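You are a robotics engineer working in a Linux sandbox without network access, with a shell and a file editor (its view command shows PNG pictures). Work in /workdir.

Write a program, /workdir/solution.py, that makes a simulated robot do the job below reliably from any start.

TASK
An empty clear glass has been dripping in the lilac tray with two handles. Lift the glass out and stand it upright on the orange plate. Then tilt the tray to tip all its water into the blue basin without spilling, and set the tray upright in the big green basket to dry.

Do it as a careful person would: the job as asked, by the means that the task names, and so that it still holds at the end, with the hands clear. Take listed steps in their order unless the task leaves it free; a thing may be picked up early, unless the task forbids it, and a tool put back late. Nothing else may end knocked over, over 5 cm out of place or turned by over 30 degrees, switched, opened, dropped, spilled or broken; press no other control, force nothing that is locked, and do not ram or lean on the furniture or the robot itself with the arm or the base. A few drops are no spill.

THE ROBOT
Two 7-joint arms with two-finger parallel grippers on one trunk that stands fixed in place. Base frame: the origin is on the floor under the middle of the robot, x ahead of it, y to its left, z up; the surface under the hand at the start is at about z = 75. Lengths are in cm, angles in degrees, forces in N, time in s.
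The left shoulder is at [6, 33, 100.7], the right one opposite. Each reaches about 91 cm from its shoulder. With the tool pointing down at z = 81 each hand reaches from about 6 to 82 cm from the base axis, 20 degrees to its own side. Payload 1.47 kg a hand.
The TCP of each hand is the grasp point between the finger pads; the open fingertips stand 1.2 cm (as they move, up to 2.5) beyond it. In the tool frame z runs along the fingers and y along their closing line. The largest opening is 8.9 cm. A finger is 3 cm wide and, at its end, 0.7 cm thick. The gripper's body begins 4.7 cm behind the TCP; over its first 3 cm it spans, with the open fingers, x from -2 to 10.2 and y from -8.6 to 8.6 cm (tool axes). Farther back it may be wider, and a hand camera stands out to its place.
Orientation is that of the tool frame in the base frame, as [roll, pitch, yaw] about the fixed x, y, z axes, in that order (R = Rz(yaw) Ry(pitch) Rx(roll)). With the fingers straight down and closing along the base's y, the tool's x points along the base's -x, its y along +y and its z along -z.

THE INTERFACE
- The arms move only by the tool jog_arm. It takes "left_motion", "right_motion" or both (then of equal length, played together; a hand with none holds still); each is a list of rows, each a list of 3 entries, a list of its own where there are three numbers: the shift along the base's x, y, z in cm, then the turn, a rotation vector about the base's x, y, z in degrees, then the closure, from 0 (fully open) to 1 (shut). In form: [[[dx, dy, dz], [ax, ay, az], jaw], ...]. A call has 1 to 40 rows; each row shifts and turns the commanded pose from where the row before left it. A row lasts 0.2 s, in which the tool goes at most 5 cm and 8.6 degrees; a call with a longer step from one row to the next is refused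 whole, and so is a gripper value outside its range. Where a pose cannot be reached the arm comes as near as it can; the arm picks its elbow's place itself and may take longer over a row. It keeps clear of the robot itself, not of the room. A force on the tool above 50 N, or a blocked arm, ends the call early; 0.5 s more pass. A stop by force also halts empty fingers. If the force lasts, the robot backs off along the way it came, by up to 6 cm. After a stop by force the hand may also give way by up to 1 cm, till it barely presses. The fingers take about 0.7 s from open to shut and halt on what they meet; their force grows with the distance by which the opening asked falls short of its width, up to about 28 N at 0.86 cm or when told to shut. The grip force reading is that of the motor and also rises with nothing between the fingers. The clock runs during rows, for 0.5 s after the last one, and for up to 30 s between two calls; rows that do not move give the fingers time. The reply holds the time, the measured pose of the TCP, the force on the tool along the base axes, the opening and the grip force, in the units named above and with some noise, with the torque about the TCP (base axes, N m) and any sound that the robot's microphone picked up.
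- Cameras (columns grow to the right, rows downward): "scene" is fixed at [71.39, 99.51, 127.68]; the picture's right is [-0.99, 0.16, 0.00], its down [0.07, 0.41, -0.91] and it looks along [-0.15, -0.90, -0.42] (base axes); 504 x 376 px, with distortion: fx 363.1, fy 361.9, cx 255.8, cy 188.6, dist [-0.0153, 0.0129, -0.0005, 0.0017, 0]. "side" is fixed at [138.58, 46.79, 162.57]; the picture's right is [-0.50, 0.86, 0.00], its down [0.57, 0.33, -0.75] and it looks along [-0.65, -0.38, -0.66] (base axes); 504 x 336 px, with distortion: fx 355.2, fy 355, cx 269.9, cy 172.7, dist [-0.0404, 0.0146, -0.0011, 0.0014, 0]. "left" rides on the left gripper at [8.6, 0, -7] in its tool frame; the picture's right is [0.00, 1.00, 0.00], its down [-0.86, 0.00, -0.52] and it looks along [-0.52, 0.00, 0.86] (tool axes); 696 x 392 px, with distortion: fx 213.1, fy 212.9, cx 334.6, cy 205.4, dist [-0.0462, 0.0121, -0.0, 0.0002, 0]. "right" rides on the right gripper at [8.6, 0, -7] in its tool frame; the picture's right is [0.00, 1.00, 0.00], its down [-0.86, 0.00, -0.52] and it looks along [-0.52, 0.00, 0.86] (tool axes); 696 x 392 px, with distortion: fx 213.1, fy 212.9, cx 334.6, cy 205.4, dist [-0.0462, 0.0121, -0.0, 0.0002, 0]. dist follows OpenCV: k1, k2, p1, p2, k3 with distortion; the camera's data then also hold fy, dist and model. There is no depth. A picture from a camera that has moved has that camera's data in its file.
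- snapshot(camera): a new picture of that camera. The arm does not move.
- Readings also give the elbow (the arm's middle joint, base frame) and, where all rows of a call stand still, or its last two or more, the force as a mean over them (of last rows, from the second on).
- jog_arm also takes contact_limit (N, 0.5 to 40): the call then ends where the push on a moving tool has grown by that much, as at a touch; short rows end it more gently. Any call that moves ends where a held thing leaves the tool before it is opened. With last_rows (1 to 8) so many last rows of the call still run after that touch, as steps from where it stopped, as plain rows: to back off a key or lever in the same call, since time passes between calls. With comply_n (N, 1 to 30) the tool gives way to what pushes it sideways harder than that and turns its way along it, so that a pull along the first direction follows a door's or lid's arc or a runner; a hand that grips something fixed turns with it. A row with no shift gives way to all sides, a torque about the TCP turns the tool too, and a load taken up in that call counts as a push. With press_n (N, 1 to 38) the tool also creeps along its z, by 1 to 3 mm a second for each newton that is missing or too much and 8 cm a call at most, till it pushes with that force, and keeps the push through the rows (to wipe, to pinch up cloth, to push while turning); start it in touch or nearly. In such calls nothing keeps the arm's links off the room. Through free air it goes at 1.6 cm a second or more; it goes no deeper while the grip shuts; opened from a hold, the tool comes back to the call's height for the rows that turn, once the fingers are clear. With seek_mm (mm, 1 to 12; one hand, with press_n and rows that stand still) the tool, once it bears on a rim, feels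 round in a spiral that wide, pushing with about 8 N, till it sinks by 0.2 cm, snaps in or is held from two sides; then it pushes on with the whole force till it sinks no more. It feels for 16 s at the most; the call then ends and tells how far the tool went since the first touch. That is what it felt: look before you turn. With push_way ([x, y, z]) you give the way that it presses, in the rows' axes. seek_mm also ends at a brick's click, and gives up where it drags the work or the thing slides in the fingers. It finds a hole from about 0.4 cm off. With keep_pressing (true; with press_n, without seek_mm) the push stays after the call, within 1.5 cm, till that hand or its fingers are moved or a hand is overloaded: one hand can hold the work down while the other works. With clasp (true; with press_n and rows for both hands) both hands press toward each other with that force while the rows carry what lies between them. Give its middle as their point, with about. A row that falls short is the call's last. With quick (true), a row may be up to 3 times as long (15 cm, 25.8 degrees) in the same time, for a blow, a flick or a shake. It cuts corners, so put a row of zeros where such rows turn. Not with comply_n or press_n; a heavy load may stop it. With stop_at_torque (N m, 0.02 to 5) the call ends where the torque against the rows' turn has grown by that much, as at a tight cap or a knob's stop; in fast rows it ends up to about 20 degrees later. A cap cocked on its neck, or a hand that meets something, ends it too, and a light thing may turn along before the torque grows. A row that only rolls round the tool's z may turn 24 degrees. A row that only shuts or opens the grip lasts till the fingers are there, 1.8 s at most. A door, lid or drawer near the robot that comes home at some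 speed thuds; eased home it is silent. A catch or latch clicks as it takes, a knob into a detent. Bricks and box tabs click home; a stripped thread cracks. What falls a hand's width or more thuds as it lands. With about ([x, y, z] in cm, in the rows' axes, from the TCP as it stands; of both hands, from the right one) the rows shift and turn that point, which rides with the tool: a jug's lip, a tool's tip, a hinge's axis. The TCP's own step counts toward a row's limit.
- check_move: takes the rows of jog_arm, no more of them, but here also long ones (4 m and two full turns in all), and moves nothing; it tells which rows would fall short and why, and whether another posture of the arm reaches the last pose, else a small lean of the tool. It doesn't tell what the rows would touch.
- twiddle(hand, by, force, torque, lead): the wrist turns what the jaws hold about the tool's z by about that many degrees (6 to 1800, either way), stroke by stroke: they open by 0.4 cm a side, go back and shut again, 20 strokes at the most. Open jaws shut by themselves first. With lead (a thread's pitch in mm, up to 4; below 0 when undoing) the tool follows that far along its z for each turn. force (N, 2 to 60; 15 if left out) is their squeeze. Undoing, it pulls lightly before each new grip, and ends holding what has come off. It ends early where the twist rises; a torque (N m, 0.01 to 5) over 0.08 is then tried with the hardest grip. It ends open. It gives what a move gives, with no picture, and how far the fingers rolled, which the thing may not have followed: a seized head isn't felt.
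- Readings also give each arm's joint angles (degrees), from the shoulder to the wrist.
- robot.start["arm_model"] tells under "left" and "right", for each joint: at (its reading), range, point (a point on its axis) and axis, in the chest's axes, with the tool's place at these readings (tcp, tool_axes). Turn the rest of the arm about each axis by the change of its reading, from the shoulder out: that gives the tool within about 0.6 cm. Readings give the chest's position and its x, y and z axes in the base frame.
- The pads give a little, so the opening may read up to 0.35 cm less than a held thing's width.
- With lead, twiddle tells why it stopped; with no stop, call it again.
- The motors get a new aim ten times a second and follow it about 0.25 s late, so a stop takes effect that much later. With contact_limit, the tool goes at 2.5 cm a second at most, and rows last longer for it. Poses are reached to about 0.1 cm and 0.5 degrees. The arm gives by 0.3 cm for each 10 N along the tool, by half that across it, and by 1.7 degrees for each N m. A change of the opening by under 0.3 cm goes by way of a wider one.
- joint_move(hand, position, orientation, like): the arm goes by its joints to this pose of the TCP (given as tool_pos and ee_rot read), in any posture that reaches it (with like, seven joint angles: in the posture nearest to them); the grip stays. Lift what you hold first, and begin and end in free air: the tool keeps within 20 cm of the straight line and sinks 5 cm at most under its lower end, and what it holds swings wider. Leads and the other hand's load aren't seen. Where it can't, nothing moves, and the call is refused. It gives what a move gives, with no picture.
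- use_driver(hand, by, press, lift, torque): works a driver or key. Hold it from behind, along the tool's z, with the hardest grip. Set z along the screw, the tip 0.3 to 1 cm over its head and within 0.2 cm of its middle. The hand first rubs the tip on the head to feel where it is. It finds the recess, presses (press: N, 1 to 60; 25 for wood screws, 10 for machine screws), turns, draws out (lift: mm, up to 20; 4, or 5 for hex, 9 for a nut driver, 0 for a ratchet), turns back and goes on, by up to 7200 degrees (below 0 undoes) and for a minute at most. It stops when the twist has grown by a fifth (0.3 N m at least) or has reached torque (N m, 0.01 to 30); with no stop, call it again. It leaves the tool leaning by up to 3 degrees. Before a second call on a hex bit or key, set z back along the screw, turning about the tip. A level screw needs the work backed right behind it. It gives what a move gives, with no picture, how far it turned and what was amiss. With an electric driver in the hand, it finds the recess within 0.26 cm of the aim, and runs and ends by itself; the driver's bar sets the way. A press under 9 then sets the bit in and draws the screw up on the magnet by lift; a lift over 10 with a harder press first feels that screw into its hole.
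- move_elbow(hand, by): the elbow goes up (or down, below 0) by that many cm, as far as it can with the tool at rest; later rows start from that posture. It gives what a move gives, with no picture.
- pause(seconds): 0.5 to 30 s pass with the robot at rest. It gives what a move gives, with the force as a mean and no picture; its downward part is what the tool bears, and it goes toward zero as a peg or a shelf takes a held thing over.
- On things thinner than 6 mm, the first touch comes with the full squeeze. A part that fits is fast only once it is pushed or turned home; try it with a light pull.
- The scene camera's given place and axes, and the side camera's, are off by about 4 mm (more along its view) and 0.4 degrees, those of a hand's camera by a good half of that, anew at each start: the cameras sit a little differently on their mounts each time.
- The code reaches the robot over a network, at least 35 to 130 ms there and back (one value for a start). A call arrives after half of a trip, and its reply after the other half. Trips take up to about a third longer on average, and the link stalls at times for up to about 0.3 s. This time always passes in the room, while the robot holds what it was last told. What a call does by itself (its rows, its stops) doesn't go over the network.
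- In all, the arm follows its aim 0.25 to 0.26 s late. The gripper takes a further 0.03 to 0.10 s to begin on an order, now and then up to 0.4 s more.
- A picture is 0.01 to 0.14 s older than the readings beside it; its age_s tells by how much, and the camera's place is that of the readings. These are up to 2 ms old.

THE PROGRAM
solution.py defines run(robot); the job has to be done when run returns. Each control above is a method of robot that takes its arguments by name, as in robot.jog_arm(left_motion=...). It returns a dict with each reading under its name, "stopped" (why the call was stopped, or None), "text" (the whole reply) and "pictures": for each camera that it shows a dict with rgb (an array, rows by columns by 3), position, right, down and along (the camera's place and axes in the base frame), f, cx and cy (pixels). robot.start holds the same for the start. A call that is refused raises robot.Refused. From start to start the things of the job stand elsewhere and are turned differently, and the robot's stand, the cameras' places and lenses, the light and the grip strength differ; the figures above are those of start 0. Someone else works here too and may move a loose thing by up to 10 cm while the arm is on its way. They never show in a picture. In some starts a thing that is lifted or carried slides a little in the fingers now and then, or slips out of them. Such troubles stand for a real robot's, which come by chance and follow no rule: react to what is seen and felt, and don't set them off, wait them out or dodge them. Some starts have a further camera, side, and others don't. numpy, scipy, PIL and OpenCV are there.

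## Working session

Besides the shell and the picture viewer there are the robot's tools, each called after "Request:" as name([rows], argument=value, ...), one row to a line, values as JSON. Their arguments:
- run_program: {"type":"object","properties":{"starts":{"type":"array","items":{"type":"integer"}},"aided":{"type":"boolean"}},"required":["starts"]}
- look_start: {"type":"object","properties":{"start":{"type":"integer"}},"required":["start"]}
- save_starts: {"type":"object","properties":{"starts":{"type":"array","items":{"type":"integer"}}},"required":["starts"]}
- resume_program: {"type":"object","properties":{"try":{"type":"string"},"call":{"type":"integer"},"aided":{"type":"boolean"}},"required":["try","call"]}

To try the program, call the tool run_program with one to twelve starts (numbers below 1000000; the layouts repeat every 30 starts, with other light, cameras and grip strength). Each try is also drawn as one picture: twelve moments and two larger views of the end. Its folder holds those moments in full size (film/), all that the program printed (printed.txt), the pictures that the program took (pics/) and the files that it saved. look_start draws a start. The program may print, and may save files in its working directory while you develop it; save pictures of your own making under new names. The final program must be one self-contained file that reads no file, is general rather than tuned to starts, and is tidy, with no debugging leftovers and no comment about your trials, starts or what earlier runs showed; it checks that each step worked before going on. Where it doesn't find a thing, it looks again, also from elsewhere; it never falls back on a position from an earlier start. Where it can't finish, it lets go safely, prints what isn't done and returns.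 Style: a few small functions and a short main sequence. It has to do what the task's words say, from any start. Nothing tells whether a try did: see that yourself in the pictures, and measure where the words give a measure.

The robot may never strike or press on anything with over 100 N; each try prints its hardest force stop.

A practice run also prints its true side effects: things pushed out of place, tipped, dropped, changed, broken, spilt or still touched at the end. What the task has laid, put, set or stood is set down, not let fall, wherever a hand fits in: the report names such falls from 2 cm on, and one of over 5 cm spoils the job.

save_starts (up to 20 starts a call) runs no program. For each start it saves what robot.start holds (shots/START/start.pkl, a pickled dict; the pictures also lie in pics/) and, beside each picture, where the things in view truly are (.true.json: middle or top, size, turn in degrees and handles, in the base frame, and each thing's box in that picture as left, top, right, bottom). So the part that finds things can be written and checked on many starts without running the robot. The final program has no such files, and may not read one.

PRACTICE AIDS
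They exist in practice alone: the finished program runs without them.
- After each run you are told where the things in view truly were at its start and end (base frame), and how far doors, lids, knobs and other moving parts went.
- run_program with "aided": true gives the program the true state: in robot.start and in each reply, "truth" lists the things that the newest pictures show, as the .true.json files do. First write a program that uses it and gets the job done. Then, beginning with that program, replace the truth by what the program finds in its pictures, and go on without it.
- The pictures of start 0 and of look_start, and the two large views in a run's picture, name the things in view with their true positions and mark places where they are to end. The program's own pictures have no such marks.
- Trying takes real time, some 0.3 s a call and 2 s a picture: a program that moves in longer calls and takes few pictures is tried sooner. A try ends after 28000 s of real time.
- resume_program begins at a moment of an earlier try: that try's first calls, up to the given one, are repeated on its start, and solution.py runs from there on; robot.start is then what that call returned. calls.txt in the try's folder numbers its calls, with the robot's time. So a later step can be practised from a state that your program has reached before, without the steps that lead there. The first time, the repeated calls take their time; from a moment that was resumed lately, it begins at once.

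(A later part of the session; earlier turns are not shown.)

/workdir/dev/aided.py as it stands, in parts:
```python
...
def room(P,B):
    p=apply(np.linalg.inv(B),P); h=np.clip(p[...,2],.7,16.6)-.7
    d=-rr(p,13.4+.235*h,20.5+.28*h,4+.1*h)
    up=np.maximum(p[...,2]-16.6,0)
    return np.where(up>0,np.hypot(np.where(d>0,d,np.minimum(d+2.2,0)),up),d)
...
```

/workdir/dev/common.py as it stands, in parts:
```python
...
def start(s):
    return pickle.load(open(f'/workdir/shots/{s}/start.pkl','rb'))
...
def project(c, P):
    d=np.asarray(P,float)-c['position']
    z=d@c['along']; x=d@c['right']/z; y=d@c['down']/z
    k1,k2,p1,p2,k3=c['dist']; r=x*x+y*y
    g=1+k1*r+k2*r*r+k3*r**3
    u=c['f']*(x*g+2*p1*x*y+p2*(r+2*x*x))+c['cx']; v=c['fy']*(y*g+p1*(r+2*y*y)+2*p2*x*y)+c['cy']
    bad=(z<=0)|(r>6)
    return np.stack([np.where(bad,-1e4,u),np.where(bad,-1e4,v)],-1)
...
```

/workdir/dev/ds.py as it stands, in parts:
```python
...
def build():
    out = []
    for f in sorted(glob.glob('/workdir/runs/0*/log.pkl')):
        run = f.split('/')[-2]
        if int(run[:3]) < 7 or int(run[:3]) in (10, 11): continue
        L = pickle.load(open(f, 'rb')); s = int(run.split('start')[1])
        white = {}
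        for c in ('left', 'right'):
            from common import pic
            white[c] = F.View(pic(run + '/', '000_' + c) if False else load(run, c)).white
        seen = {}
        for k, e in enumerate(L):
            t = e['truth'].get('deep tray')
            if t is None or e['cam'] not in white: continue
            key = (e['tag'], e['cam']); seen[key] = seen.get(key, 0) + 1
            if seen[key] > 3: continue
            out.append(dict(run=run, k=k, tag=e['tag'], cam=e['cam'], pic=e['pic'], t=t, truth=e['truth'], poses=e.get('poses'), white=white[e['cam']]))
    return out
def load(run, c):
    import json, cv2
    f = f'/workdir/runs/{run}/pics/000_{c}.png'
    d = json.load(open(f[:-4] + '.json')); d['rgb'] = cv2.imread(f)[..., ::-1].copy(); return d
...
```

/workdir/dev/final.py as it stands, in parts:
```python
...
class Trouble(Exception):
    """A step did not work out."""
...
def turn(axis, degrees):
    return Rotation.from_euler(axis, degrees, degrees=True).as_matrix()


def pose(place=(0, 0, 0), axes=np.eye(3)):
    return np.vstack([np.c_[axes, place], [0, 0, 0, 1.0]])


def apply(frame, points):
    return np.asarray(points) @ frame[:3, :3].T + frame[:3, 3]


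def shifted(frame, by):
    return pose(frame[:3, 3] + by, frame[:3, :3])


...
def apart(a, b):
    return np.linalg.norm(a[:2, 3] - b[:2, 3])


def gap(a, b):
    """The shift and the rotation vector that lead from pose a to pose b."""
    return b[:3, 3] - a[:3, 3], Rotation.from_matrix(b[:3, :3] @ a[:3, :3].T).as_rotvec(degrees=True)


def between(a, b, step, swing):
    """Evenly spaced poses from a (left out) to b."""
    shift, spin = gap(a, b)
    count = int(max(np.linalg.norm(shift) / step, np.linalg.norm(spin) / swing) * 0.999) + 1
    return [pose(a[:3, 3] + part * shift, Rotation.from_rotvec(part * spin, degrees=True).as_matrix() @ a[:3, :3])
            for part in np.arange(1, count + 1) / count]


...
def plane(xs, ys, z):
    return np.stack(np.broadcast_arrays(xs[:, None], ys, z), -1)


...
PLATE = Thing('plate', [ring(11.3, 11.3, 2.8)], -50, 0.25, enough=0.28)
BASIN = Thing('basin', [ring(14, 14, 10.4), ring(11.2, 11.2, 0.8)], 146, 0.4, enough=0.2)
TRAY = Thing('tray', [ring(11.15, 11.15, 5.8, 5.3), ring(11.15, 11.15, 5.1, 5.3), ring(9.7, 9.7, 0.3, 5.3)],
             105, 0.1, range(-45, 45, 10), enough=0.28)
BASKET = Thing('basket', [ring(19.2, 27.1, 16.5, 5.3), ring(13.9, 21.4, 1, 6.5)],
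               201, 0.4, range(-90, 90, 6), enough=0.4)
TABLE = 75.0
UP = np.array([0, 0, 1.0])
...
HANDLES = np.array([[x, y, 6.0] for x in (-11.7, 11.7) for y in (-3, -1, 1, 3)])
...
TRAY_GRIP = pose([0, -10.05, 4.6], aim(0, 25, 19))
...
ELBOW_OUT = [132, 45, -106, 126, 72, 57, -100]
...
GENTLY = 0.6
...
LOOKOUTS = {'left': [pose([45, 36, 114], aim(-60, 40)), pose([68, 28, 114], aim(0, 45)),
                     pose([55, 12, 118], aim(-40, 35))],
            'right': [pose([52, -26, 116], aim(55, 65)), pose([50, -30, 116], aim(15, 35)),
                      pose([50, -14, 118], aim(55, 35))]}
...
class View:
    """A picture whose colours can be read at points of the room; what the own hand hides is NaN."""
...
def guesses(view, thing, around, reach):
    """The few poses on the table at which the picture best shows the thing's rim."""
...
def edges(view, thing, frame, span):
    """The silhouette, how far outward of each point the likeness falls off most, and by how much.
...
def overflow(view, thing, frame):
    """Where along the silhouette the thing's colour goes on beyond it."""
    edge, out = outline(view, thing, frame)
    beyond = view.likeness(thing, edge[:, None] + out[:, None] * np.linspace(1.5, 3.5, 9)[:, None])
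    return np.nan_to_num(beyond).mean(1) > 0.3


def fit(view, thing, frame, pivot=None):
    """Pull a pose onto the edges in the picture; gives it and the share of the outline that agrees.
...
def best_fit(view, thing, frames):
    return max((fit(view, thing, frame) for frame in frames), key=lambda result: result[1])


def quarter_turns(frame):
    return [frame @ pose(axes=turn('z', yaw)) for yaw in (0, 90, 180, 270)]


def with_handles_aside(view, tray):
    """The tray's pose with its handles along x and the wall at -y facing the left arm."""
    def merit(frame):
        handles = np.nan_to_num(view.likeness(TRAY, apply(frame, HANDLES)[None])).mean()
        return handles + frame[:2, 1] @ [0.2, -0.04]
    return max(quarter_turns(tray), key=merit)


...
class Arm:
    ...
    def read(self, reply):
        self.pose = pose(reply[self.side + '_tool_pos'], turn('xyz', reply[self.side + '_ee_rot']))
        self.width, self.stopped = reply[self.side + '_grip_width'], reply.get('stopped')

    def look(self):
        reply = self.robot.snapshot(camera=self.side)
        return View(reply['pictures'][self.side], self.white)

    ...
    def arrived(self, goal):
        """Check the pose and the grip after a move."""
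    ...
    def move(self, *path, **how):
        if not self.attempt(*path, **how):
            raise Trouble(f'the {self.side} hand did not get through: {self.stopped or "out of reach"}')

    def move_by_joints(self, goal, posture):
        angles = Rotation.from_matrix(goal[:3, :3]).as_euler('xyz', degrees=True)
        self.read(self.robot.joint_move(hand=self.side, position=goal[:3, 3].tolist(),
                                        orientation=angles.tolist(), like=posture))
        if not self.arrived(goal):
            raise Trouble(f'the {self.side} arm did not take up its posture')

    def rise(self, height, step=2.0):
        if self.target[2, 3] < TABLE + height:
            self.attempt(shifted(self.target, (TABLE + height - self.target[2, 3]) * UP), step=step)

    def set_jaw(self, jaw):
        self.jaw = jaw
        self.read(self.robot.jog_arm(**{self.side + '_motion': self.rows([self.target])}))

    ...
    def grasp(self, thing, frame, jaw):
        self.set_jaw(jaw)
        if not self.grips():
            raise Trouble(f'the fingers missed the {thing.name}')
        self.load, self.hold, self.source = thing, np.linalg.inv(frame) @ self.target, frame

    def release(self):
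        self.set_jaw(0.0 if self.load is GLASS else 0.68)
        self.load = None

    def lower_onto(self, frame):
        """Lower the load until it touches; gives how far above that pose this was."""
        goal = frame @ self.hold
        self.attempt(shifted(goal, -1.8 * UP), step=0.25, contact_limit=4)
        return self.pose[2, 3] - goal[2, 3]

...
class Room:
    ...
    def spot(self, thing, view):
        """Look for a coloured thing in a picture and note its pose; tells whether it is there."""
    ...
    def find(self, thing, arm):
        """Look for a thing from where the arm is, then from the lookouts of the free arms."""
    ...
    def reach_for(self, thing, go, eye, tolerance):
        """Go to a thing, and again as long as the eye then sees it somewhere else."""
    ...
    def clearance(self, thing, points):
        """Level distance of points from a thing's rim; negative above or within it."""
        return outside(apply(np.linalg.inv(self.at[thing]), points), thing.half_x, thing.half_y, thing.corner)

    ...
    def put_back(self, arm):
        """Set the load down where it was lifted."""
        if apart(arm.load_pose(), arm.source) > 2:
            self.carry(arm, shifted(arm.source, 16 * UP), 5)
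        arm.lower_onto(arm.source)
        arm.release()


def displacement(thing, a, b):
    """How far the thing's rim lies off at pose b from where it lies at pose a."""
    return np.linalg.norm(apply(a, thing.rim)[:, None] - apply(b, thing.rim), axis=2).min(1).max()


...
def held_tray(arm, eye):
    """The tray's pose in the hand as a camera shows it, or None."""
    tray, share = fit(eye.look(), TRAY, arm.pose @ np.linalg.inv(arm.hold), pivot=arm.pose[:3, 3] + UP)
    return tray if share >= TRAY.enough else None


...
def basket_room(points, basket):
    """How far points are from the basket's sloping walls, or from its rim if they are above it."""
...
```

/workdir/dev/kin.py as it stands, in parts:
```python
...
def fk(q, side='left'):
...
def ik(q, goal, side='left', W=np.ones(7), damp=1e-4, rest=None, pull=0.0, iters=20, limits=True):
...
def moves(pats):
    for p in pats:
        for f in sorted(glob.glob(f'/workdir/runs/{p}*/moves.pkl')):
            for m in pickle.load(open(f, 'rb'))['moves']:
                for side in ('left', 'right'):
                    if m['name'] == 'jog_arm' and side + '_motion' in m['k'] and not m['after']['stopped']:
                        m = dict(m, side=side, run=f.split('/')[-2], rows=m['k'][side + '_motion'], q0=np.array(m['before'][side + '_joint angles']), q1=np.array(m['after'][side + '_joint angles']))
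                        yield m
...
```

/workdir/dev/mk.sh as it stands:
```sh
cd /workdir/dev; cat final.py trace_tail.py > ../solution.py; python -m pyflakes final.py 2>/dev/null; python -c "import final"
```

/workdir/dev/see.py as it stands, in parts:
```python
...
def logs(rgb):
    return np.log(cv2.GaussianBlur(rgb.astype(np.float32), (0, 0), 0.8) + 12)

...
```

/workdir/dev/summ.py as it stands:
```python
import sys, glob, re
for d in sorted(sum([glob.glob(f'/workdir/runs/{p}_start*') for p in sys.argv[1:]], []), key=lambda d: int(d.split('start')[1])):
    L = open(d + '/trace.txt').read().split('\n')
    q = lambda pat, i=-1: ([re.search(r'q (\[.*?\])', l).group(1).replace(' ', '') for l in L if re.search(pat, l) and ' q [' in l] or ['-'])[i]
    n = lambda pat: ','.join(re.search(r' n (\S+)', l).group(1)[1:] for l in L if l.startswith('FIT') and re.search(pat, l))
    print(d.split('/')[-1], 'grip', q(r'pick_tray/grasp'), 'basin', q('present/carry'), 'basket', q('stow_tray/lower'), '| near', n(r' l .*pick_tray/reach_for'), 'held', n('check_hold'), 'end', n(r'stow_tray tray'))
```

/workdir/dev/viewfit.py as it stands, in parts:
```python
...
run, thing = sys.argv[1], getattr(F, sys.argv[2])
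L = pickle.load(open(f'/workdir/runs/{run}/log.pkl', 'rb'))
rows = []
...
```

View /workdir/dev/v/m1.png

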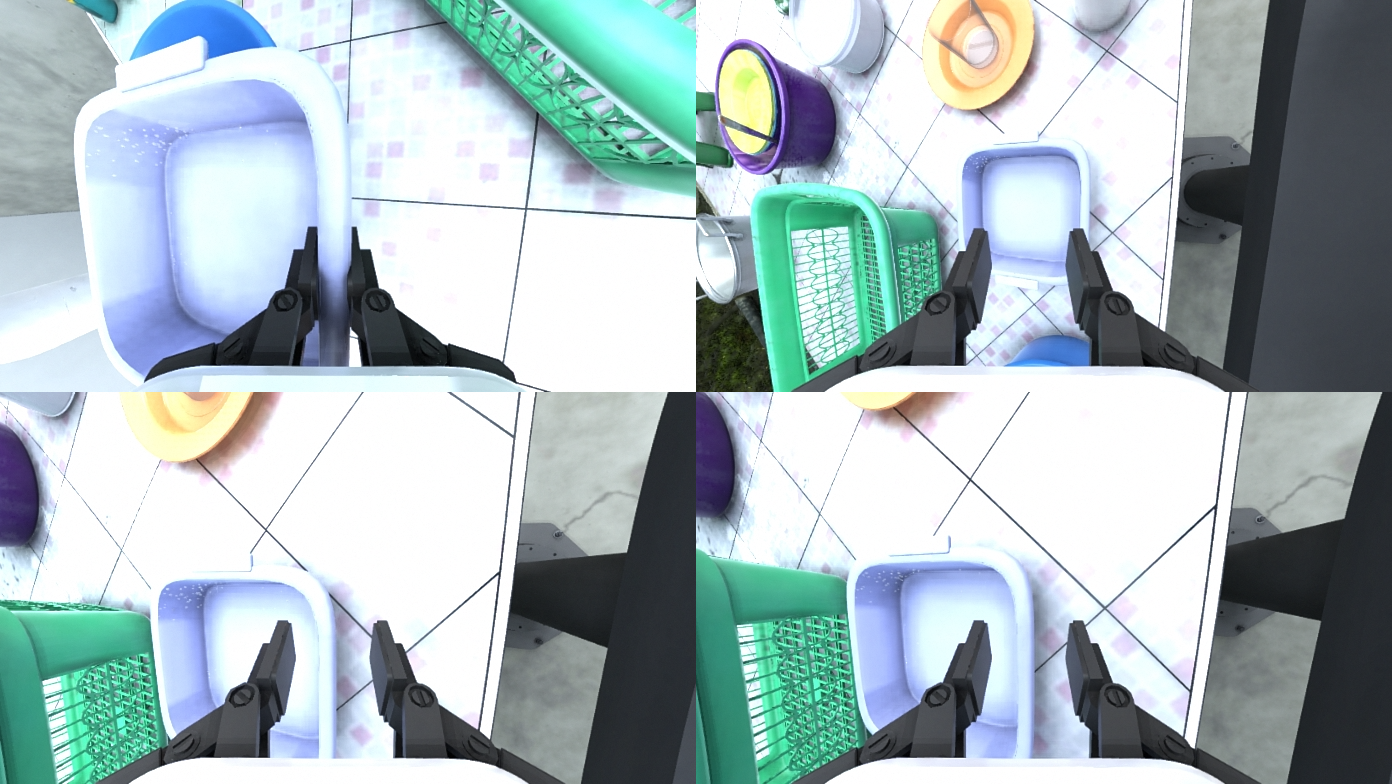

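```bash
cd /workdir/dev; cat > ov.py <<'E'
# usage: ov.py run k... : edge overlay of the tray fit started from the truth-nearest logged fit
import sys, pickle, re, numpy as np, cv2
import final as F
from final import *
from common import project
from ds import load
run = sys.argv[1]; L = pickle.load(open(f'/workdir/runs/{run}/log.pkl', 'rb'))
ims = []
for k in map(int, sys.argv[2:]):
    e = L[k]; v = View(e['pic'], View(load(run, e['cam'])).white)
    hand = e['poses']['left']
    if 'held' in e['tag']: T, n = fit(v, TRAY, hand @ np.linalg.inv(TRAY_GRIP), hand[:3, 3] + UP)
    else: T, n = fit(v, TRAY, pose([*e['truth']['deep tray']['centre'][:2], TABLE], turn('z', e['truth']['deep tray']['yaw'])))
    edge, out, off, falls = edges(v, TRAY, T, 0.8); ovf = overflow(v, TRAY, T)
    im = e['pic']['rgb'].copy(); c = {a: np.array(b) if isinstance(b, list) else b for a, b in e['pic'].items()}
    red, green, blue = np.moveaxis(v.logs - v.white, -1, 0)
    tint = (red - green + 1j * (blue - green)) * np.exp(-1j * np.radians(TRAY.hue)) / TRAY.chroma
    lk = np.nan_to_num(np.clip(tint.real - 3 * (abs(tint.imag) - 0.25).clip(0) - 0.2, 0, 1)); lk = np.uint8(np.dstack([lk * 255, lk * 255, np.maximum(lk * 255, (v.logs[..., 2] > np.log(262)) * 120)]))
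    for p, q, f, o in zip(project(c, edge), project(c, edge + out * off[:, None]), falls, ovf):
        for i in (im, lk):
            cv2.circle(i, tuple(int(x) for x in p), 1, (255, 0, 0), -1)
            if f > 0.25 or o: cv2.circle(i, tuple(int(x) for x in q), 2, (255, 128, 0) if o else (0, 200, 0), -1)
    print(k, e['tag'], round(n, 2), np.exp(v.white).round() - 12); ims.append(np.hstack([im, lk]))
cv2.imwrite('v/m1.png', np.vstack(ims)[..., ::-1])
E
python ov.py 016_start42 20 21
```

```text
20 stow_tray/set_in_basket/check_hold/held_tray 0.28 [189. 203. 223.]
21 stow_tray/stands_in_basket 0.29 [189. 203. 223.]
```

View /workdir/dev/v/m1.png

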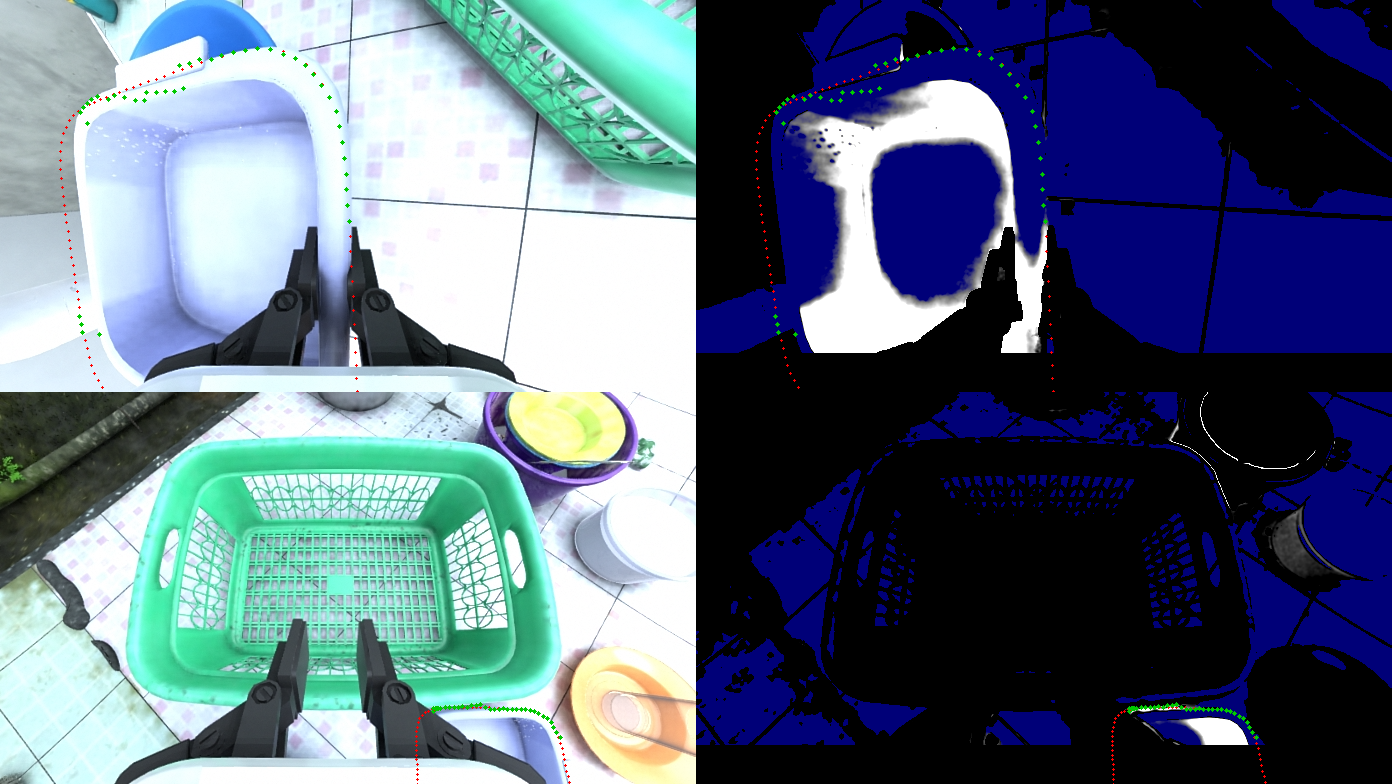

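```bash
cd /workdir/dev; cat > ed.py <<'E'
class Ed:
    def __init__(self, f='/workdir/dev/final.py'): self.f, self.s = f, open(f).read()
    def swap(self, a, b):
        assert self.s.count(a) == 1, (self.s.count(a), a)
        self.s = self.s.replace(a, b)
    def block(self, start, end, new):
        i = self.s.index(start); j = self.s.index(end, i)
        self.s = self.s[:i] + new + self.s[j:]
    def save(self): open(self.f, 'w').write(self.s)
E
python - <<'E'
from ed import Ed
e = Ed()
e.block("    def spot(", "    def find(", '''    def spot(self, thing, view, tolerance=0):
        """Tell whether a picture shows a coloured thing; note its pose if that changed by over the tolerance."""
        known = self.at.get(thing)
        frame, share = best_fit(view, thing, guesses(view, thing, (65, 0), 70) + ([] if known is None else [known]))
        if thing is TRAY and known is not None:
            frame = max(quarter_turns(frame), key=lambda option: option[:3, 0] @ known[:3, 0])
        if share >= thing.enough and (known is None or displacement(thing, known, frame) > tolerance):
            self.at[thing] = frame
        return share >= thing.enough

''')
e.swap('''    view = arm.look()
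    view.place -=''', '''    view = arm.look()
    room.spot(TRAY, view, tolerance=1.5)
    view.place -=''')
e.swap('''    arm.lower_onto(place)
    arm.release()
    arm.rise(15)
''', '''    arm.lower_onto(place)
    room.spot(PLATE, arm.look())
    if apart(place, room.at[PLATE]) > 2:
        raise Trouble('the plate is no longer under the glass')
    arm.release()
    arm.rise(15)
''')
e.block("def held_tray", "def pouring", '''def held_tray(arm, eyes):
    """The tray's pose in the hand, by the first of the cameras that makes it out, or None."""
    for eye in eyes:
        tray, share = fit(eye.look(), TRAY, arm.pose @ np.linalg.inv(arm.hold), pivot=arm.pose[:3, 3] + UP)
        if share >= TRAY.enough + 0.05:
            return tray
    return None


def check_hold(room, limit):
    """Note how the tray sags in the fingers; past the limit, put it back so that it is gripped anew."""
    arm = room.left
    tray = held_tray(arm, (arm, room.right))
    if tray is None or np.linalg.norm(gap(tray @ TRAY_GRIP, arm.pose)[1][:2]) > limit:
        room.put_back(arm)
        raise Trouble('the tray slid in the fingers')
    arm.hold = np.linalg.inv(tray) @ arm.pose


def free_space(room, tray):
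    """Level distance of the tray at that pose from the rims of basin and basket."""
    return min(room.clearance(thing, apply(tray, TRAY_BODY)).min() for thing in (BASIN, BASKET))


def drawn_free(room, tray):
    """The nearest pose from which the tray can rise past the overhanging rims."""
    shifts = plane(np.arange(-7, 8), np.arange(-7, 8), 0).reshape(-1, 3)
    return shifted(tray, max(shifts, key=lambda by: min(free_space(room, shifted(tray, by)), 3.5)
                             - 0.3 * np.linalg.norm(by)))


def approach_tray(room):
    """Bring the open fingers just above the middle of the nearer wall that has no handle."""
    arm = room.left
    arm.rise(27)
    arm.set_jaw(0.5)
    room.find(TRAY, room.right)
    view = room.right.look()
    for thing in (BASIN, BASKET):
        room.spot(thing, view, tolerance=2)
    room.at[TRAY] = with_handles_aside(view, room.at[TRAY])
    if free_space(room, room.at[TRAY]) < -8:
        raise Trouble('the tray does not stand on the table')
    room.reach_for(TRAY, lambda tray: arm.move_by_joints(shifted(tray @ TRAY_GRIP, 22 * UP), ELBOW_OUT), arm, 2.0)
    room.reach_for(TRAY, lambda tray: arm.move(tray @ pose([0, -2.2, 7]) @ TRAY_GRIP), arm, 1.8)
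    return room.at[TRAY]


def pick_tray(room):
    arm, tray = room.left, approach_tray(room)
    arm.move(tray @ TRAY_GRIP, step=0.5, contact_limit=4)
    arm.grasp(TRAY, tray, 1.0)
    arm.source = drawn_free(room, tray)
    arm.move(shifted(tray, 1.5 * UP) @ arm.hold, shifted(arm.source, 3.5 * UP) @ arm.hold, step=GENTLY)
    check_hold(room, 6.5)
    arm.rise(20.5, step=GENTLY)
    check_hold(room, 10)


''')
e.swap("held_tray(arm, room.right)", "held_tray(arm, (room.right, arm))")
e.swap("SPOUT = ", "TRAY_BODY = np.vstack([TRAY.points[::3], HANDLES * 1.04])\nSPOUT = ")
e.swap("np.vstack([np.vstack([TRAY.points[::3], HANDLES * 1.04]) @ turn", "np.vstack([TRAY_BODY @ turn")
e.swap('''    return room.spot(TRAY, arm.look()) and basket_room(apply(room.at[TRAY], TRAY.points), basket).min() > -1.5
''', '''    view = arm.look()
    room.spot(BASKET, view)
    return room.spot(TRAY, view) and basket_room(apply(room.at[TRAY], TRAY.points), room.at[BASKET]).min() > -1.5
''')
e.save()
E
sed -i "s/basket \[.*$//; s/q(r'stow_tray\/lower')/q(r'in_basket\/lower')/; s/q('stow_tray\/lower')/q('in_basket\/lower')/; s/n(r'stow_tray tray')/n(r'stands_in_basket tray')/; s/n(r' l .\*pick_tray\/reach_for')/n(r' l .*approach_tray\/reach_for')/" summ.py; bash mk.sh
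```

```text
(no output)
```

Request:
run_program(starts=[42,30,36,37,44,47,49,56,57,58,59,60], aided=true)

```text
start 42: the program ran to its end; ended at 120 s after 59 calls; force stops 0; side effects: none; picture: runs/017_start42/film.png
truly, at the start (base frame, cm): tumbler middle [55.0, 2.0, 80.0], turned -90.0 degrees; deep plate middle [61.1, -26.7, 76.5], turned 83.0 degrees; deep tray middle [55.0, 2.0, 78.1], turned 0.0 degrees; rinsing basin middle [42.8, 36.0, 80.3], turned -172.0 degrees; basket top [85.0, 25.0, 75.7], turned 0.0 degrees; enamel mug middle [40.0, -31.5, 79.0], turned -90.0 degrees
truly, at the end (base frame, cm): tumbler middle [60.6, -26.9, 80.0], turned -119.0 degrees; deep plate middle [61.1, -26.7, 76.5], turned 83.0 degrees; deep tray middle [84.5, 25.0, 78.8], turned 75.0 degrees; rinsing basin middle [42.8, 36.0, 80.3], turned -173.0 degrees; basket top [85.0, 25.0, 75.7], turned 0.0 degrees; dish basket middle [85.0, 25.0, 83.3], turned 0.0 degrees; enamel mug middle [40.0, -31.5, 79.0], turned -90.0 degrees
Done: the glass stands on the plate and the emptied tray in the basket.

start 30: the program ran to its end; ended at 121 s after 58 calls; force stops 0; side effects: none; picture: runs/017_start30/film.png
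truly, at the start (base frame, cm): tumbler middle [55.0, -3.0, 80.0], turned -90.0 degrees; deep plate middle [65.0, -41.7, 76.5], turned -38.0 degrees; deep tray middle [55.0, -3.0, 78.1], turned 0.0 degrees; rinsing basin middle [52.7, 35.0, 80.3], turned -89.0 degrees; basket top [93.5, 27.9, 75.7], turned 175.0 degrees; enamel mug middle [40.0, -36.5, 79.0], turned -90.0 degrees
truly, at the end (base frame, cm): tumbler middle [64.3, -41.6, 80.0], turned -133.0 degrees; deep plate middle [65.0, -41.7, 76.5], turned -38.0 degrees; deep tray middle [94.7, 34.5, 78.8], turned 60.0 degrees; rinsing basin middle [52.7, 35.0, 80.3], turned -89.0 degrees; basket top [93.5, 27.9, 75.7], turned 175.0 degrees; dish basket middle [93.5, 27.9, 83.3], turned 175.0 degrees; enamel mug middle [40.0, -36.5, 79.0], turned -90.0 degrees
Done: the glass stands on the plate and the emptied tray in the basket.

start 36: the program ran to its end; ended at 121 s after 58 calls; force stops 0; side effects: none; picture: runs/017_start36/film.png
truly, at the start (base frame, cm): tumbler middle [55.0, -3.0, 80.0], turned -90.0 degrees; deep plate middle [57.3, -39.9, 76.5], turned -179.0 degrees; deep tray middle [55.0, -3.0, 78.1], turned 0.0 degrees; rinsing basin middle [40.5, 30.9, 80.3], turned -107.0 degrees; basket top [88.1, 35.8, 75.7], turned 92.0 degrees
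truly, at the end (base frame, cm): tumbler middle [57.0, -40.1, 80.0], turned -129.0 degrees; deep plate middle [57.3, -39.9, 76.5], turned -179.0 degrees; deep tray middle [95.0, 35.9, 78.8], turned 15.0 degrees; rinsing basin middle [40.5, 30.9, 80.3], turned -107.0 degrees; basket top [88.1, 35.8, 75.7], turned 92.0 degrees; dish basket middle [88.1, 35.8, 83.3], turned 92.0 degrees; enamel mug middle [40.0, -36.5, 79.0], turned -90.0 degrees
Done: the glass stands on the plate and the emptied tray in the basket.

start 37: the program ran to its end; ended at 121 s after 58 calls; force stops 0; side effects: none; picture: runs/017_start37/film.png
truly, at the start (base frame, cm): tumbler middle [55.0, -3.0, 80.0], turned -90.0 degrees; deep plate middle [66.7, -34.4, 76.5], turned -35.0 degrees; deep tray middle [55.0, -3.0, 78.1], turned 0.0 degrees; rinsing basin middle [43.6, 39.6, 80.3], turned 81.0 degrees; basket top [85.0, 20.0, 75.7], turned 0.0 degrees; enamel mug middle [40.0, -36.5, 79.0], turned -90.0 degrees
truly, at the end (base frame, cm): tumbler middle [66.5, -34.6, 80.0], turned -123.0 degrees; deep plate middle [66.7, -34.4, 76.5], turned -35.0 degrees; deep tray middle [85.4, 20.6, 78.8], turned 75.0 degrees; rinsing basin middle [43.6, 39.6, 80.3], turned 81.0 degrees; basket top [85.0, 20.0, 75.7], turned 0.0 degrees; dish basket middle [85.0, 20.0, 83.3], turned 0.0 degrees; enamel mug middle [40.0, -36.5, 79.0], turned -90.0 degrees
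Done: the glass stands on the plate and the emptied tray in the basket.

start 44: the program ran to its end; ended at 117 s after 58 calls; force stops 0; side effects: none; picture: runs/017_start44/film.png
truly, at the start (base frame, cm): tumbler middle [55.0, -3.0, 80.0], turned -90.0 degrees; deep plate middle [63.8, -41.7, 76.5], turned -169.0 degrees; deep tray middle [55.0, -3.0, 78.1], turned 0.0 degrees; rinsing basin middle [42.4, 37.6, 80.3], turned 117.0 degrees; basket top [85.0, 20.0, 75.7], turned 0.0 degrees; enamel mug middle [40.0, -36.5, 79.0], turned -90.0 degrees
truly, at the end (base frame, cm): tumbler middle [63.5, -41.6, 80.0], turned -130.0 degrees; deep plate middle [63.8, -41.7, 76.5], turned -169.0 degrees; deep tray middle [85.0, 20.2, 78.8], turned 76.0 degrees; rinsing basin middle [42.4, 37.6, 80.3], turned 117.0 degrees; basket top [85.0, 20.0, 75.7], turned 0.0 degrees; dish basket middle [85.0, 20.0, 83.3], turned 0.0 degrees; enamel mug middle [40.0, -36.5, 79.0], turned -90.0 degrees
Done: the glass stands on the plate and the emptied tray in the basket.

start 47: the program ran to its end; ended at 118 s after 58 calls; force stops 0; side effects: none; picture: runs/017_start47/film.png
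truly, at the start (base frame, cm): tumbler middle [55.0, -3.0, 80.0], turned -90.0 degrees; deep plate middle [60.5, -35.8, 76.5], turned -178.0 degrees; deep tray middle [55.0, -3.0, 78.1], turned 0.0 degrees; rinsing basin middle [41.0, 26.5, 80.3], turned 1.0 degrees; basket top [80.5, 39.4, 75.7], turned -3.0 degrees
truly, at the end (base frame, cm): tumbler middle [60.3, -35.8, 80.0], turned -125.0 degrees; deep plate middle [60.5, -35.8, 76.5], turned -178.0 degrees; deep tray middle [80.4, 40.5, 78.8], turned 95.0 degrees; rinsing basin middle [41.0, 26.5, 80.3], turned 1.0 degrees; basket top [80.5, 39.4, 75.7], turned -3.0 degrees; dish basket middle [80.5, 39.4, 83.3], turned -3.0 degrees; enamel mug middle [40.0, -36.5, 79.0], turned -90.0 degrees
Done: the glass stands on the plate and the emptied tray in the basket.

start 49: the program ran to its end; ended at 117 s after 58 calls; force stops 0; side effects: none; picture: runs/017_start49/film.png
truly, at the start (base frame, cm): tumbler middle [55.0, 7.0, 80.0], turned -90.0 degrees; deep plate middle [61.3, -22.7, 76.5], turned -143.0 degrees; deep tray middle [55.0, 7.0, 78.1], turned 0.0 degrees; rinsing basin middle [43.2, 47.5, 80.3], turned -110.0 degrees; basket top [89.1, 32.8, 75.7], turned 7.0 degrees; enamel mug middle [40.0, -26.5, 79.0], turned -90.0 degrees
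truly, at the end (base frame, cm): tumbler middle [60.6, -22.9, 80.0], turned -119.0 degrees; deep plate middle [61.3, -22.7, 76.5], turned -143.0 degrees; deep tray middle [87.8, 35.5, 78.8], turned 82.0 degrees; rinsing basin middle [43.2, 47.5, 80.3], turned -110.0 degrees; basket top [89.1, 32.8, 75.7], turned 7.0 degrees; dish basket middle [89.1, 32.8, 83.3], turned 7.0 degrees; enamel mug middle [40.0, -26.5, 79.0], turned -90.0 degrees
Done: the glass stands on the plate and the emptied tray in the basket.

start 56: the program ran to its end; ended at 118 s after 58 calls; force stops 0; side effects: none; picture: runs/017_start56/film.png
truly, at the start (base frame, cm): tumbler middle [55.0, 2.0, 80.0], turned -90.0 degrees; deep plate middle [57.1, -39.5, 76.5], turned 179.0 degrees; deep tray middle [55.0, 2.0, 78.1], turned 0.0 degrees; rinsing basin middle [44.5, 41.1, 80.3], turned -5.0 degrees; basket top [85.0, 25.0, 75.7], turned 0.0 degrees; enamel mug middle [40.0, -31.5, 79.0], turned -90.0 degrees
truly, at the end (base frame, cm): tumbler middle [56.2, -39.3, 80.0], turned -138.0 degrees; deep plate middle [57.1, -39.5, 76.5], turned 179.0 degrees; deep tray middle [84.5, 22.6, 78.8], turned 74.0 degrees; rinsing basin middle [44.5, 41.1, 80.3], turned -5.0 degrees; basket top [85.0, 25.0, 75.7], turned 0.0 degrees; dish basket middle [85.0, 25.0, 83.3], turned 0.0 degrees; enamel mug middle [40.0, -31.5, 79.0], turned -90.0 degrees
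Done: the glass stands on the plate and the emptied tray in the basket.

start 57: the program ran to its end; ended at 115 s after 58 calls; force stops 0; side effects: none; picture: runs/017_start57/film.png
truly, at the start (base frame, cm): tumbler middle [55.0, 2.0, 80.0], turned -90.0 degrees; deep plate middle [64.5, -27.3, 76.5], turned 138.0 degrees; deep tray middle [55.0, 2.0, 78.1], turned 0.0 degrees; rinsing basin middle [40.4, 41.2, 80.3], turned 15.0 degrees; basket top [91.3, 36.7, 75.7], turned -94.0 degrees; enamel mug middle [40.0, -31.5, 79.0], turned -90.0 degrees
truly, at the end (base frame, cm): tumbler middle [63.9, -27.3, 80.0], turned -124.0 degrees; deep plate middle [64.5, -27.3, 76.5], turned 138.0 degrees; deep tray middle [92.8, 36.9, 78.8], turned 11.0 degrees; rinsing basin middle [40.4, 41.2, 80.3], turned 15.0 degrees; basket top [91.3, 36.7, 75.7], turned -94.0 degrees; dish basket middle [91.3, 36.7, 83.3], turned -94.0 degrees; enamel mug middle [40.0, -31.5, 79.0], turned -90.0 degrees
Done: the glass stands on the plate and the emptied tray in the basket.

start 58: the program ran to its end; ended at 110 s after 56 calls; force stops 0; side effects: none; picture: runs/017_start58/film.png
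truly, at the start (base frame, cm): tumbler middle [55.0, 7.0, 80.0], turned -90.0 degrees; deep plate middle [64.4, -33.4, 76.5], turned 101.0 degrees; deep tray middle [55.0, 7.0, 78.1], turned 0.0 degrees; rinsing basin middle [50.9, 48.8, 80.3], turned 100.0 degrees; basket top [94.7, 38.1, 75.7], turned 163.0 degrees
truly, at the end (base frame, cm): tumbler middle [64.0, -33.5, 80.0], turned -129.0 degrees; deep plate middle [64.4, -33.4, 76.5], turned 101.0 degrees; deep tray middle [93.6, 34.9, 78.8], turned 56.0 degrees; rinsing basin middle [50.9, 48.8, 80.3], turned 100.0 degrees; basket top [94.6, 38.1, 75.7], turned 163.0 degrees; dish basket middle [94.6, 38.1, 83.3], turned 163.0 degrees; enamel mug middle [40.0, -26.5, 79.0], turned -90.0 degrees
Trying again: the tray slipped out of the fingers.
Done: the glass stands on the plate and the emptied tray in the basket.

start 59: the program ran to its end; ended at 8 s after 10 calls; force stops 0; side effects: none; picture: runs/017_start59/film.png
truly, at the start (base frame, cm): tumbler middle [60.0, 7.0, 80.0], turned -90.0 degrees; deep plate middle [72.4, -25.0, 76.5], turned 64.0 degrees; deep tray middle [60.0, 7.0, 78.1], turned 0.0 degrees; rinsing basin middle [48.5, 44.9, 80.3], turned -50.0 degrees; basket top [90.0, 30.0, 75.7], turned 0.0 degrees; enamel mug middle [45.0, -26.5, 79.0], turned -90.0 degrees
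truly, at the end (base frame, cm): tumbler middle [60.0, 7.0, 80.0], turned -90.0 degrees; deep plate middle [72.4, -25.0, 76.5], turned 64.0 degrees; deep tray middle [60.0, 7.0, 78.1], turned 0.0 degrees; rinsing basin middle [48.5, 44.9, 80.3], turned -50.0 degrees; basket top [90.0, 30.0, 75.7], turned 0.0 degrees; enamel mug middle [45.0, -26.5, 79.0], turned -90.0 degrees
Trying again: the left hand did not get through: out of reach.
Trying again: the left hand did not get through: out of reach.
Trying again: the left hand did not get through: out of reach.
Trying again: the left hand did not get through: out of reach.
Gave up because the left hand did not get through: out of reach. Not done: finding the things; standing the glass on the plate; emptying the tray into the basin; setting the tray in the basket.

start 60: the program ran to its end; ended at 124 s after 63 calls; force stops 0; side effects: none; picture: runs/017_start60/film.png
truly, at the start (base frame, cm): tumbler middle [55.0, -3.0, 80.0], turned -90.0 degrees; deep plate middle [65.0, -41.7, 76.5], turned -38.0 degrees; deep tray middle [55.0, -3.0, 78.1], turned 0.0 degrees; rinsing basin middle [52.7, 35.0, 80.3], turned -89.0 degrees; basket top [93.5, 27.9, 75.7], turned 175.0 degrees
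truly, at the end (base frame, cm): tumbler middle [64.8, -41.8, 80.0], turned -130.0 degrees; deep plate middle [65.0, -41.7, 76.5], turned -38.0 degrees; deep tray middle [94.1, 32.7, 78.8], turned 59.0 degrees; rinsing basin middle [52.7, 35.0, 80.3], turned -89.0 degrees; basket top [93.5, 27.9, 75.7], turned 175.0 degrees; dish basket middle [93.5, 27.9, 83.3], turned 175.0 degrees; enamel mug middle [40.0, -36.5, 79.0], turned -90.0 degrees
Done: the glass stands on the plate and the emptied tray in the basket.
```

```bash
cd /workdir; cut -c1-220 runs/017_start59/trace.txt | head -12; python - <<'E'
import pickle
M=pickle.load(open('/workdir/runs/017_start59/moves.pkl','rb'))['moves']
for m in M[:2]: print({k:v for k,v in m['before'].items() if 'left' in k}); print(m['after']['text'][:900]); print(m['k']['left_motion'][:2])
E
python dev/summ.py 017 | cut -c1-220
```

```text
  3.0 l survey 18 [ 44.66  35.9  114.43] F [-0.2, -0.3, 0.3] w 8.87 q [-142, -71, 42, 93, 74, 155, 175]  left hand out of reach, approached as far as the arm can: row 10 (row 10: the arm would meet the robot's body; shor
  4.2 l survey 9 [ 44.62  35.87 114.48] F [-0.2, 0.2, -0.2] w 8.87 q [-142, -71, 42, 93, 74, 155, 175]  left hand out of reach, approached as far as the arm can: row 1 (row 1: the arm would meet the robot's body; short b
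  5.4 l survey 9 [ 44.63  35.87 114.48] F [0.8, 0.3, -0.5] w 8.87 q [-142, -71, 42, 93, 74, 155, 175]  left hand out of reach, approached as far as the arm can: row 1 (row 1: the arm would meet the robot's body; short by
  6.5 l survey 9 [ 44.62  35.87 114.48] F [-0.7, -0.5, 0.3] w 8.87 q [-142, -71, 42, 93, 74, 155, 175]  left hand out of reach, approached as far as the arm can: row 1 (row 1: the arm would meet the robot's body; short b
  7.6 l survey 9 [ 44.63  35.87 114.48] F [0.0, 0.3, 0.2] w 8.87 q [-142, -71, 42, 93, 74, 155, 175]  left hand out of reach, approached as far as the arm can: row 1 (row 1: the arm would meet the robot's body; short by 
FIT 0 r survey/find plate n 0.79 [ 72.01 -25.03  75.  ] yaw 0 tilt 0.0 err [-0.39 -0.03] tilt 0
FIT 1 r survey/find plate n 0.79 [ 72.   -25.03  75.  ] yaw 0 tilt 0.0 err [-0.4  -0.03] tilt 0
FIT 2 r survey/find plate n 0.79 [ 72.01 -25.04  75.  ] yaw -0 tilt 0.0 err [-0.39 -0.04] tilt 0
FIT 3 r survey/find plate n 0.79 [ 72.   -25.03  75.  ] yaw -0 tilt 0.0 err [-0.4  -0.03] tilt 0
FIT 4 r survey/find plate n 0.78 [ 72.01 -25.03  75.  ] yaw -0 tilt 0.0 err [-0.39 -0.03] tilt 0
{'left_tool_pos': [44.25, 35.73, 115.02], 'left_ee_rot': [-180.0, 0.0, 180.0], 'left_ft_force': [-0.2, 0.8, 0.2], 'left_moment': [-0.03, 0.0, 0.0], 'left_grip_width': 8.87, 'left_finger_force': 0.1, 'left_joint angles': [-77.0, -31.9, 49.9, 101.9, 24.2, 99.0, 152.3], 'left_elbow': [6.86, 19.91, 127.3]}
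t: 3.0
left_tool_pos: [44.66, 35.9, 114.43]
left_ee_rot: [-167.9, -19.9, -123.0]
left_ft_force: [-0.2, -0.3, 0.3]
left_moment: [0.01, 0.03, -0.02]
left_grip_width: 8.87
left_finger_force: 0.0
left_joint angles: [-141.7, -71.3, 42.4, 93.2, 74.1, 154.8, 175.3]
left_elbow: [29.15, 19.36, 113.78]
left hand out of reach, approached as far as the arm can: row 10 (row 10: the arm would meet the robot's body; short by 0.0 cm and 6.0 degrees)
right_tool_pos: [37.77, -10.32, 113.92]
right_ee_rot: [180.0, 0.0, -180.0]
right_ft_force: [-0.2, -0.4, -0.1]
right_moment: [-0.01, 0.03, -0.01]
right_grip_width: 8.87
right_finger_force: 0.1
right_joint angles: [48.8, -15.7, -10.9, 104.5, -2.9, 90.9, -141.7]
right_elbow: [4.75, -35.6, 130.38]
left joints allow a turn about the tool's z of: [360.0, 0.0]
chest position: [0.02, 0.02, 100.69]
chest axes: [[1.0, 0.0, 0.0], [0.0, 1.0, 0.0], [0.0, 0.0, 1.0]]
[[[0.0416666666666643, 0.015000000000000568, -0.05666666666667197], [-2.310597213980643, 1.3340239234805245, 6.3483136708665775], 0.0], [[0.041666666666671404, 0.015000000000000568, -0.05666666666665776], [-2.310597213980643, 1.3340239234805245, 6.348313670866578], 0.0]]
{'left_tool_pos': [44.66, 35.9, 114.43], 'left_ee_rot': [-167.9, -19.9, -123.0], 'left_ft_force': [-0.2, -0.3, 0.3], 'left_moment': [0.01, 0.03, -0.02], 'left_grip_width': 8.87, 'left_finger_force': 0.0, 'left_joint angles': [-141.7, -71.3, 42.4, 93.2, 74.1, 154.8, 175.3], 'left_elbow': [29.15, 19.36, 113.78], 'left hand out of reach, approached as far as the arm can': "row 10 (row 10: the arm would meet the robot's body; short by 0.0 cm and 6.0 degrees)", "left joints allow a turn about the tool's z of": [360.0, 0.0]}
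t: 4.2
left_tool_pos: [44.62, 35.87, 114.48]
left_ee_rot: [-167.7, -20.0, -123.1]
left_ft_force: [-0.2, 0.2, -0.2]
left_moment: [0.01, 0.02, 0.0]
left_grip_width: 8.87
left_finger_force: 0.1
left_joint angles: [-141.7, -71.2, 42.5, 93.2, 74.0, 154.8, 175.2]
left_elbow: [29.06, 19.29, 113.51]
left hand out of reach, approached as far as the arm can: row 1 (row 1: the arm would meet the robot's body; short by 0.1 cm and 7.0 degrees)
right_tool_pos: [37.77, -10.33, 113.93]
right_ee_rot: [180.0, 0.0, -180.0]
right_ft_force: [-0.2, 0.4, -0.8]
right_moment: [-0.03, 0.02, -0.02]
right_grip_width: 8.87
right_finger_force: 0.0
right_joint angles: [48.8, -15.7, -10.9, 104.5, -2.9, 90.9, -141.7]
right_elbow: [4.75, -35.6, 130.38]
left joints allow a turn about the tool's z of: [360.0, 0.0]
chest position: [0.01, 0.01, 100.69]
chest axes: [[1.0, 0.0, 0.0], [0.0, 1.0, 0.0], [0.0, 0.0, 1.0]]
[[[0.03777777777777658, 0.011111111111112848, -0.047777777777781694], [-2.284107543061257, 1.2794373438240811, 6.2314417738888155], 0.0], [[0.03777777777777658, 0.011111111111112848, -0.047777777777781694], [-2.2841075430612596, 1.2794373438240811, 6.231441773888811], 0.0]]
017_start30 grip [114,51,-72,130,105,43,-123] basin [75,76,-96,74,46,95,39] basket [25,88,-67,31,55,45,-33] | near .48,.43 held .42,.53,.48,.51,.44 end .78
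017_start36 grip [114,50,-72,131,106,42,-125] basin [108,73,-99,103,39,90,39] basket [13,67,-37,56,72,53,-118] | near .59,.65 held .48,.48,.47,.48,.46 end .82
017_start37 grip [114,51,-72,130,105,43,-123] basin [86,75,-99,95,42,92,37] basket [45,86,-74,44,60,54,-11] | near .65,.67 held .56,.56,.47,.47,.57 end .85
017_start42 grip [112,46,-74,136,106,44,-132] basin [93,76,-100,97,43,91,37] basket [28,61,-18,64,-11,33,10] | near .49,.50 held .53,.53,.26,.35,.51,.43 end .58
017_start44 grip [115,50,-73,132,106,43,-124] basin [91,71,-97,96,37,92,39] basket [43,85,-70,40,50,56,-5] | near .54,.42 held .49,.51,.52,.52,.49 end .54
017_start47 grip [114,51,-72,130,105,43,-123] basin [113,70,-97,100,37,88,40] basket [40,77,-65,62,46,49,-5] | near .60,.57 held .45,.48,.48,.46,.45 end .69
017_start49 grip [109,40,-76,141,105,43,-141] basin [71,76,-99,92,45,91,36] basket [29,85,-67,36,46,54,-7] | near .62,.59 held .47,.47,.47,.47,.48 end .68
017_start56 grip [113,46,-75,137,106,44,-132] basin [82,77,-100,93,44,93,36] basket [50,85,-72,49,43,52,-7] | near .69,.62 held .56,.57,.48,.47,.50 end .73
017_start57 grip [113,46,-75,136,106,44,-132] basin [88,78,-102,100,44,93,35] basket [28,62,-50,78,95,47,-142] | near .59,.62 held .44,.47,.47,.47,.44 end .66
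017_start58 grip [110,40,-77,142,104,43,-140] basin [49,75,-93,60,43,103,39] basket - | near .57,.55 held .45,.52,.49,.52,.47 end .68
017_start59 grip - basin - basket - | near  held  end 
017_start60 grip [112,51,-72,129,105,43,-123] basin [76,75,-96,76,47,93,38] basket [20,87,-60,26,60,50,-37] | near .72,.62 held .44,.47,.47,.47,.47 end .81
```

```bash
cd /workdir/dev; python - <<'E' | cut -c1-200
import pickle, glob, numpy as np
S={}
for f in glob.glob('/workdir/runs/01[3-7]*/moves.pkl'):
    S[int(f.split('start')[1].split('/')[0])]=pickle.load(open(f,'rb'))['moves'][0]['before']
for s in range(40): S[s]=pickle.load(open(f'/workdir/shots/{s}/start.pkl','rb'))
for side in ('left','right'):
    P=np.array([S[s][side+'_tool_pos'] for s in S]); Q=np.array([S[s][side+'_joint angles'] for s in S]); R=np.array([S[s][side+'_ee_rot'] for s in S])
    print(side,len(S),P.min(0),P.max(0),abs(R).min(0),abs(R).max(0)); print(Q.min(0),np.median(Q,0),Q.max(0))
    for s in sorted(S):
        q=np.array(S[s][side+'_joint angles'])
        if abs(q-np.median(Q,0)).max()>60: print(s,S[s][side+'_tool_pos'],q)
E
python - <<'E'
from ed import Ed
e = Ed()
e.block("    def move_by_joints", "    def rise", '''    def move_by_joints(self, goal, posture):
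        """Go to a pose in free air and take up about that posture there, if the joints have a way."""
        angles = Rotation.from_matrix(goal[:3, :3]).as_euler('xyz', degrees=True)
        try:
            self.read(self.robot.joint_move(hand=self.side, position=goal[:3, 3].tolist(),
                                            orientation=angles.tolist(), like=posture))
        except self.robot.Refused:
            pass
        if not self.arrived(goal):
            self.move(goal)

    def to_lookout(self, which=0):
        self.rise(30)
        self.move_by_joints(LOOKOUTS[self.side][which], ELBOW_UP)

''')
e.swap("ELBOW_OUT = [", "ELBOW_UP = [40, -30, -35, 125, 25, 55, -75]\nELBOW_OUT = [")
e.block("        for helper in (arm,", "    def reach_for", '''        for helper in (arm, self.left if arm is self.right else self.right):
            for which in range(3 if helper.load is None else 0):
                helper.to_lookout(which)
                found = self.spot(thing, helper.look())
                if found or which == 2:
                    helper.to_lookout()
                if found:
                    return self.at[thing]
        raise Trouble(f'the {thing.name} was not found')

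''')
e.swap("    arm.move(LOOKOUTS['right'][0])\n", "    arm.to_lookout()\n")
e.swap('''    room.find(PLATE, room.right)
    left.move(LOOKOUTS['left'][0])
''', '''    left.to_lookout()
    room.right.to_lookout(1)
    room.find(PLATE, room.right)
''')
e.save()
E
cat > lk.py <<'E'
from sim import *
import final as F
def nearest(T, like, side):
    like=np.array(like,float); q = like.copy(); T0 = fk(q, side)[0]
    for p in between(T0, T, 3, 6): q = ik(q, p, side, limits=False)
    for _ in range(30):
        n = np.linalg.svd(fk(q, side)[1])[2][-1]; q = ik(q + n * np.clip(n @ (like - q), -4, 4), T, side, limits=False)
    return q
for side in ('left','right'):
    for T in F.LOOKOUTS[side]:
        q = nearest(T, F.ELBOW_UP, side); print(side, q.round(), fk(q, side)[2][3].round())
E
python lk.py 2>&1 | tail -8 | cut -c1-200
```

```text
left 57 [ 31.04  13.9  113.08] [ 44.25  35.73 123.55] [179.9   0.  180. ] [1.8e+02 1.0e-01 1.8e+02]
[ -77.   -45.6  -42.5   92.1  -26.2   92.8 -147.7] [  62.   -28.4  -22.5  105.5  -11.1  101.7 -140.2] [ 83.5 -16.8  49.9 119.3  24.2 113.6 152.3]
59 [44.25, 35.73, 115.02] [-77.  -31.9  49.9 101.9  24.2  99.  152.3]
right 57 [ 31.36 -17.31 112.77] [ 45.74  -5.41 123.33] [180.   0. 180.] [180.   0. 180.]
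[  21.6  -28.   -28.7   80.7  -11.9   89.2 -146.5] [  52.1  -15.7  -14.    97.2   -3.8   98.4 -141.3] [  71.1    2.3   11.9  112.3    1.   108.3 -133.6]
left [ 29. -36. -40. 124.  16.  70. -72.] [ -5.  43. 127.]
left [ 37.  -2. -32. 111. -10.  26.  12.] [ 11.  33. 130.]
left [ 39. -14. -17. 109.   9.  51. -23.] [  5.  35. 130.]
right [ 44. -37. -43. 134.  42.  40. -81.] [ -2. -46. 126.]
right [ 11. -32.  -8. 129.   3.  49. -13.] [ -5. -36. 128.]
right [ 38. -21. -19. 115.  16.  58. -41.] [  2. -38. 130.]
```

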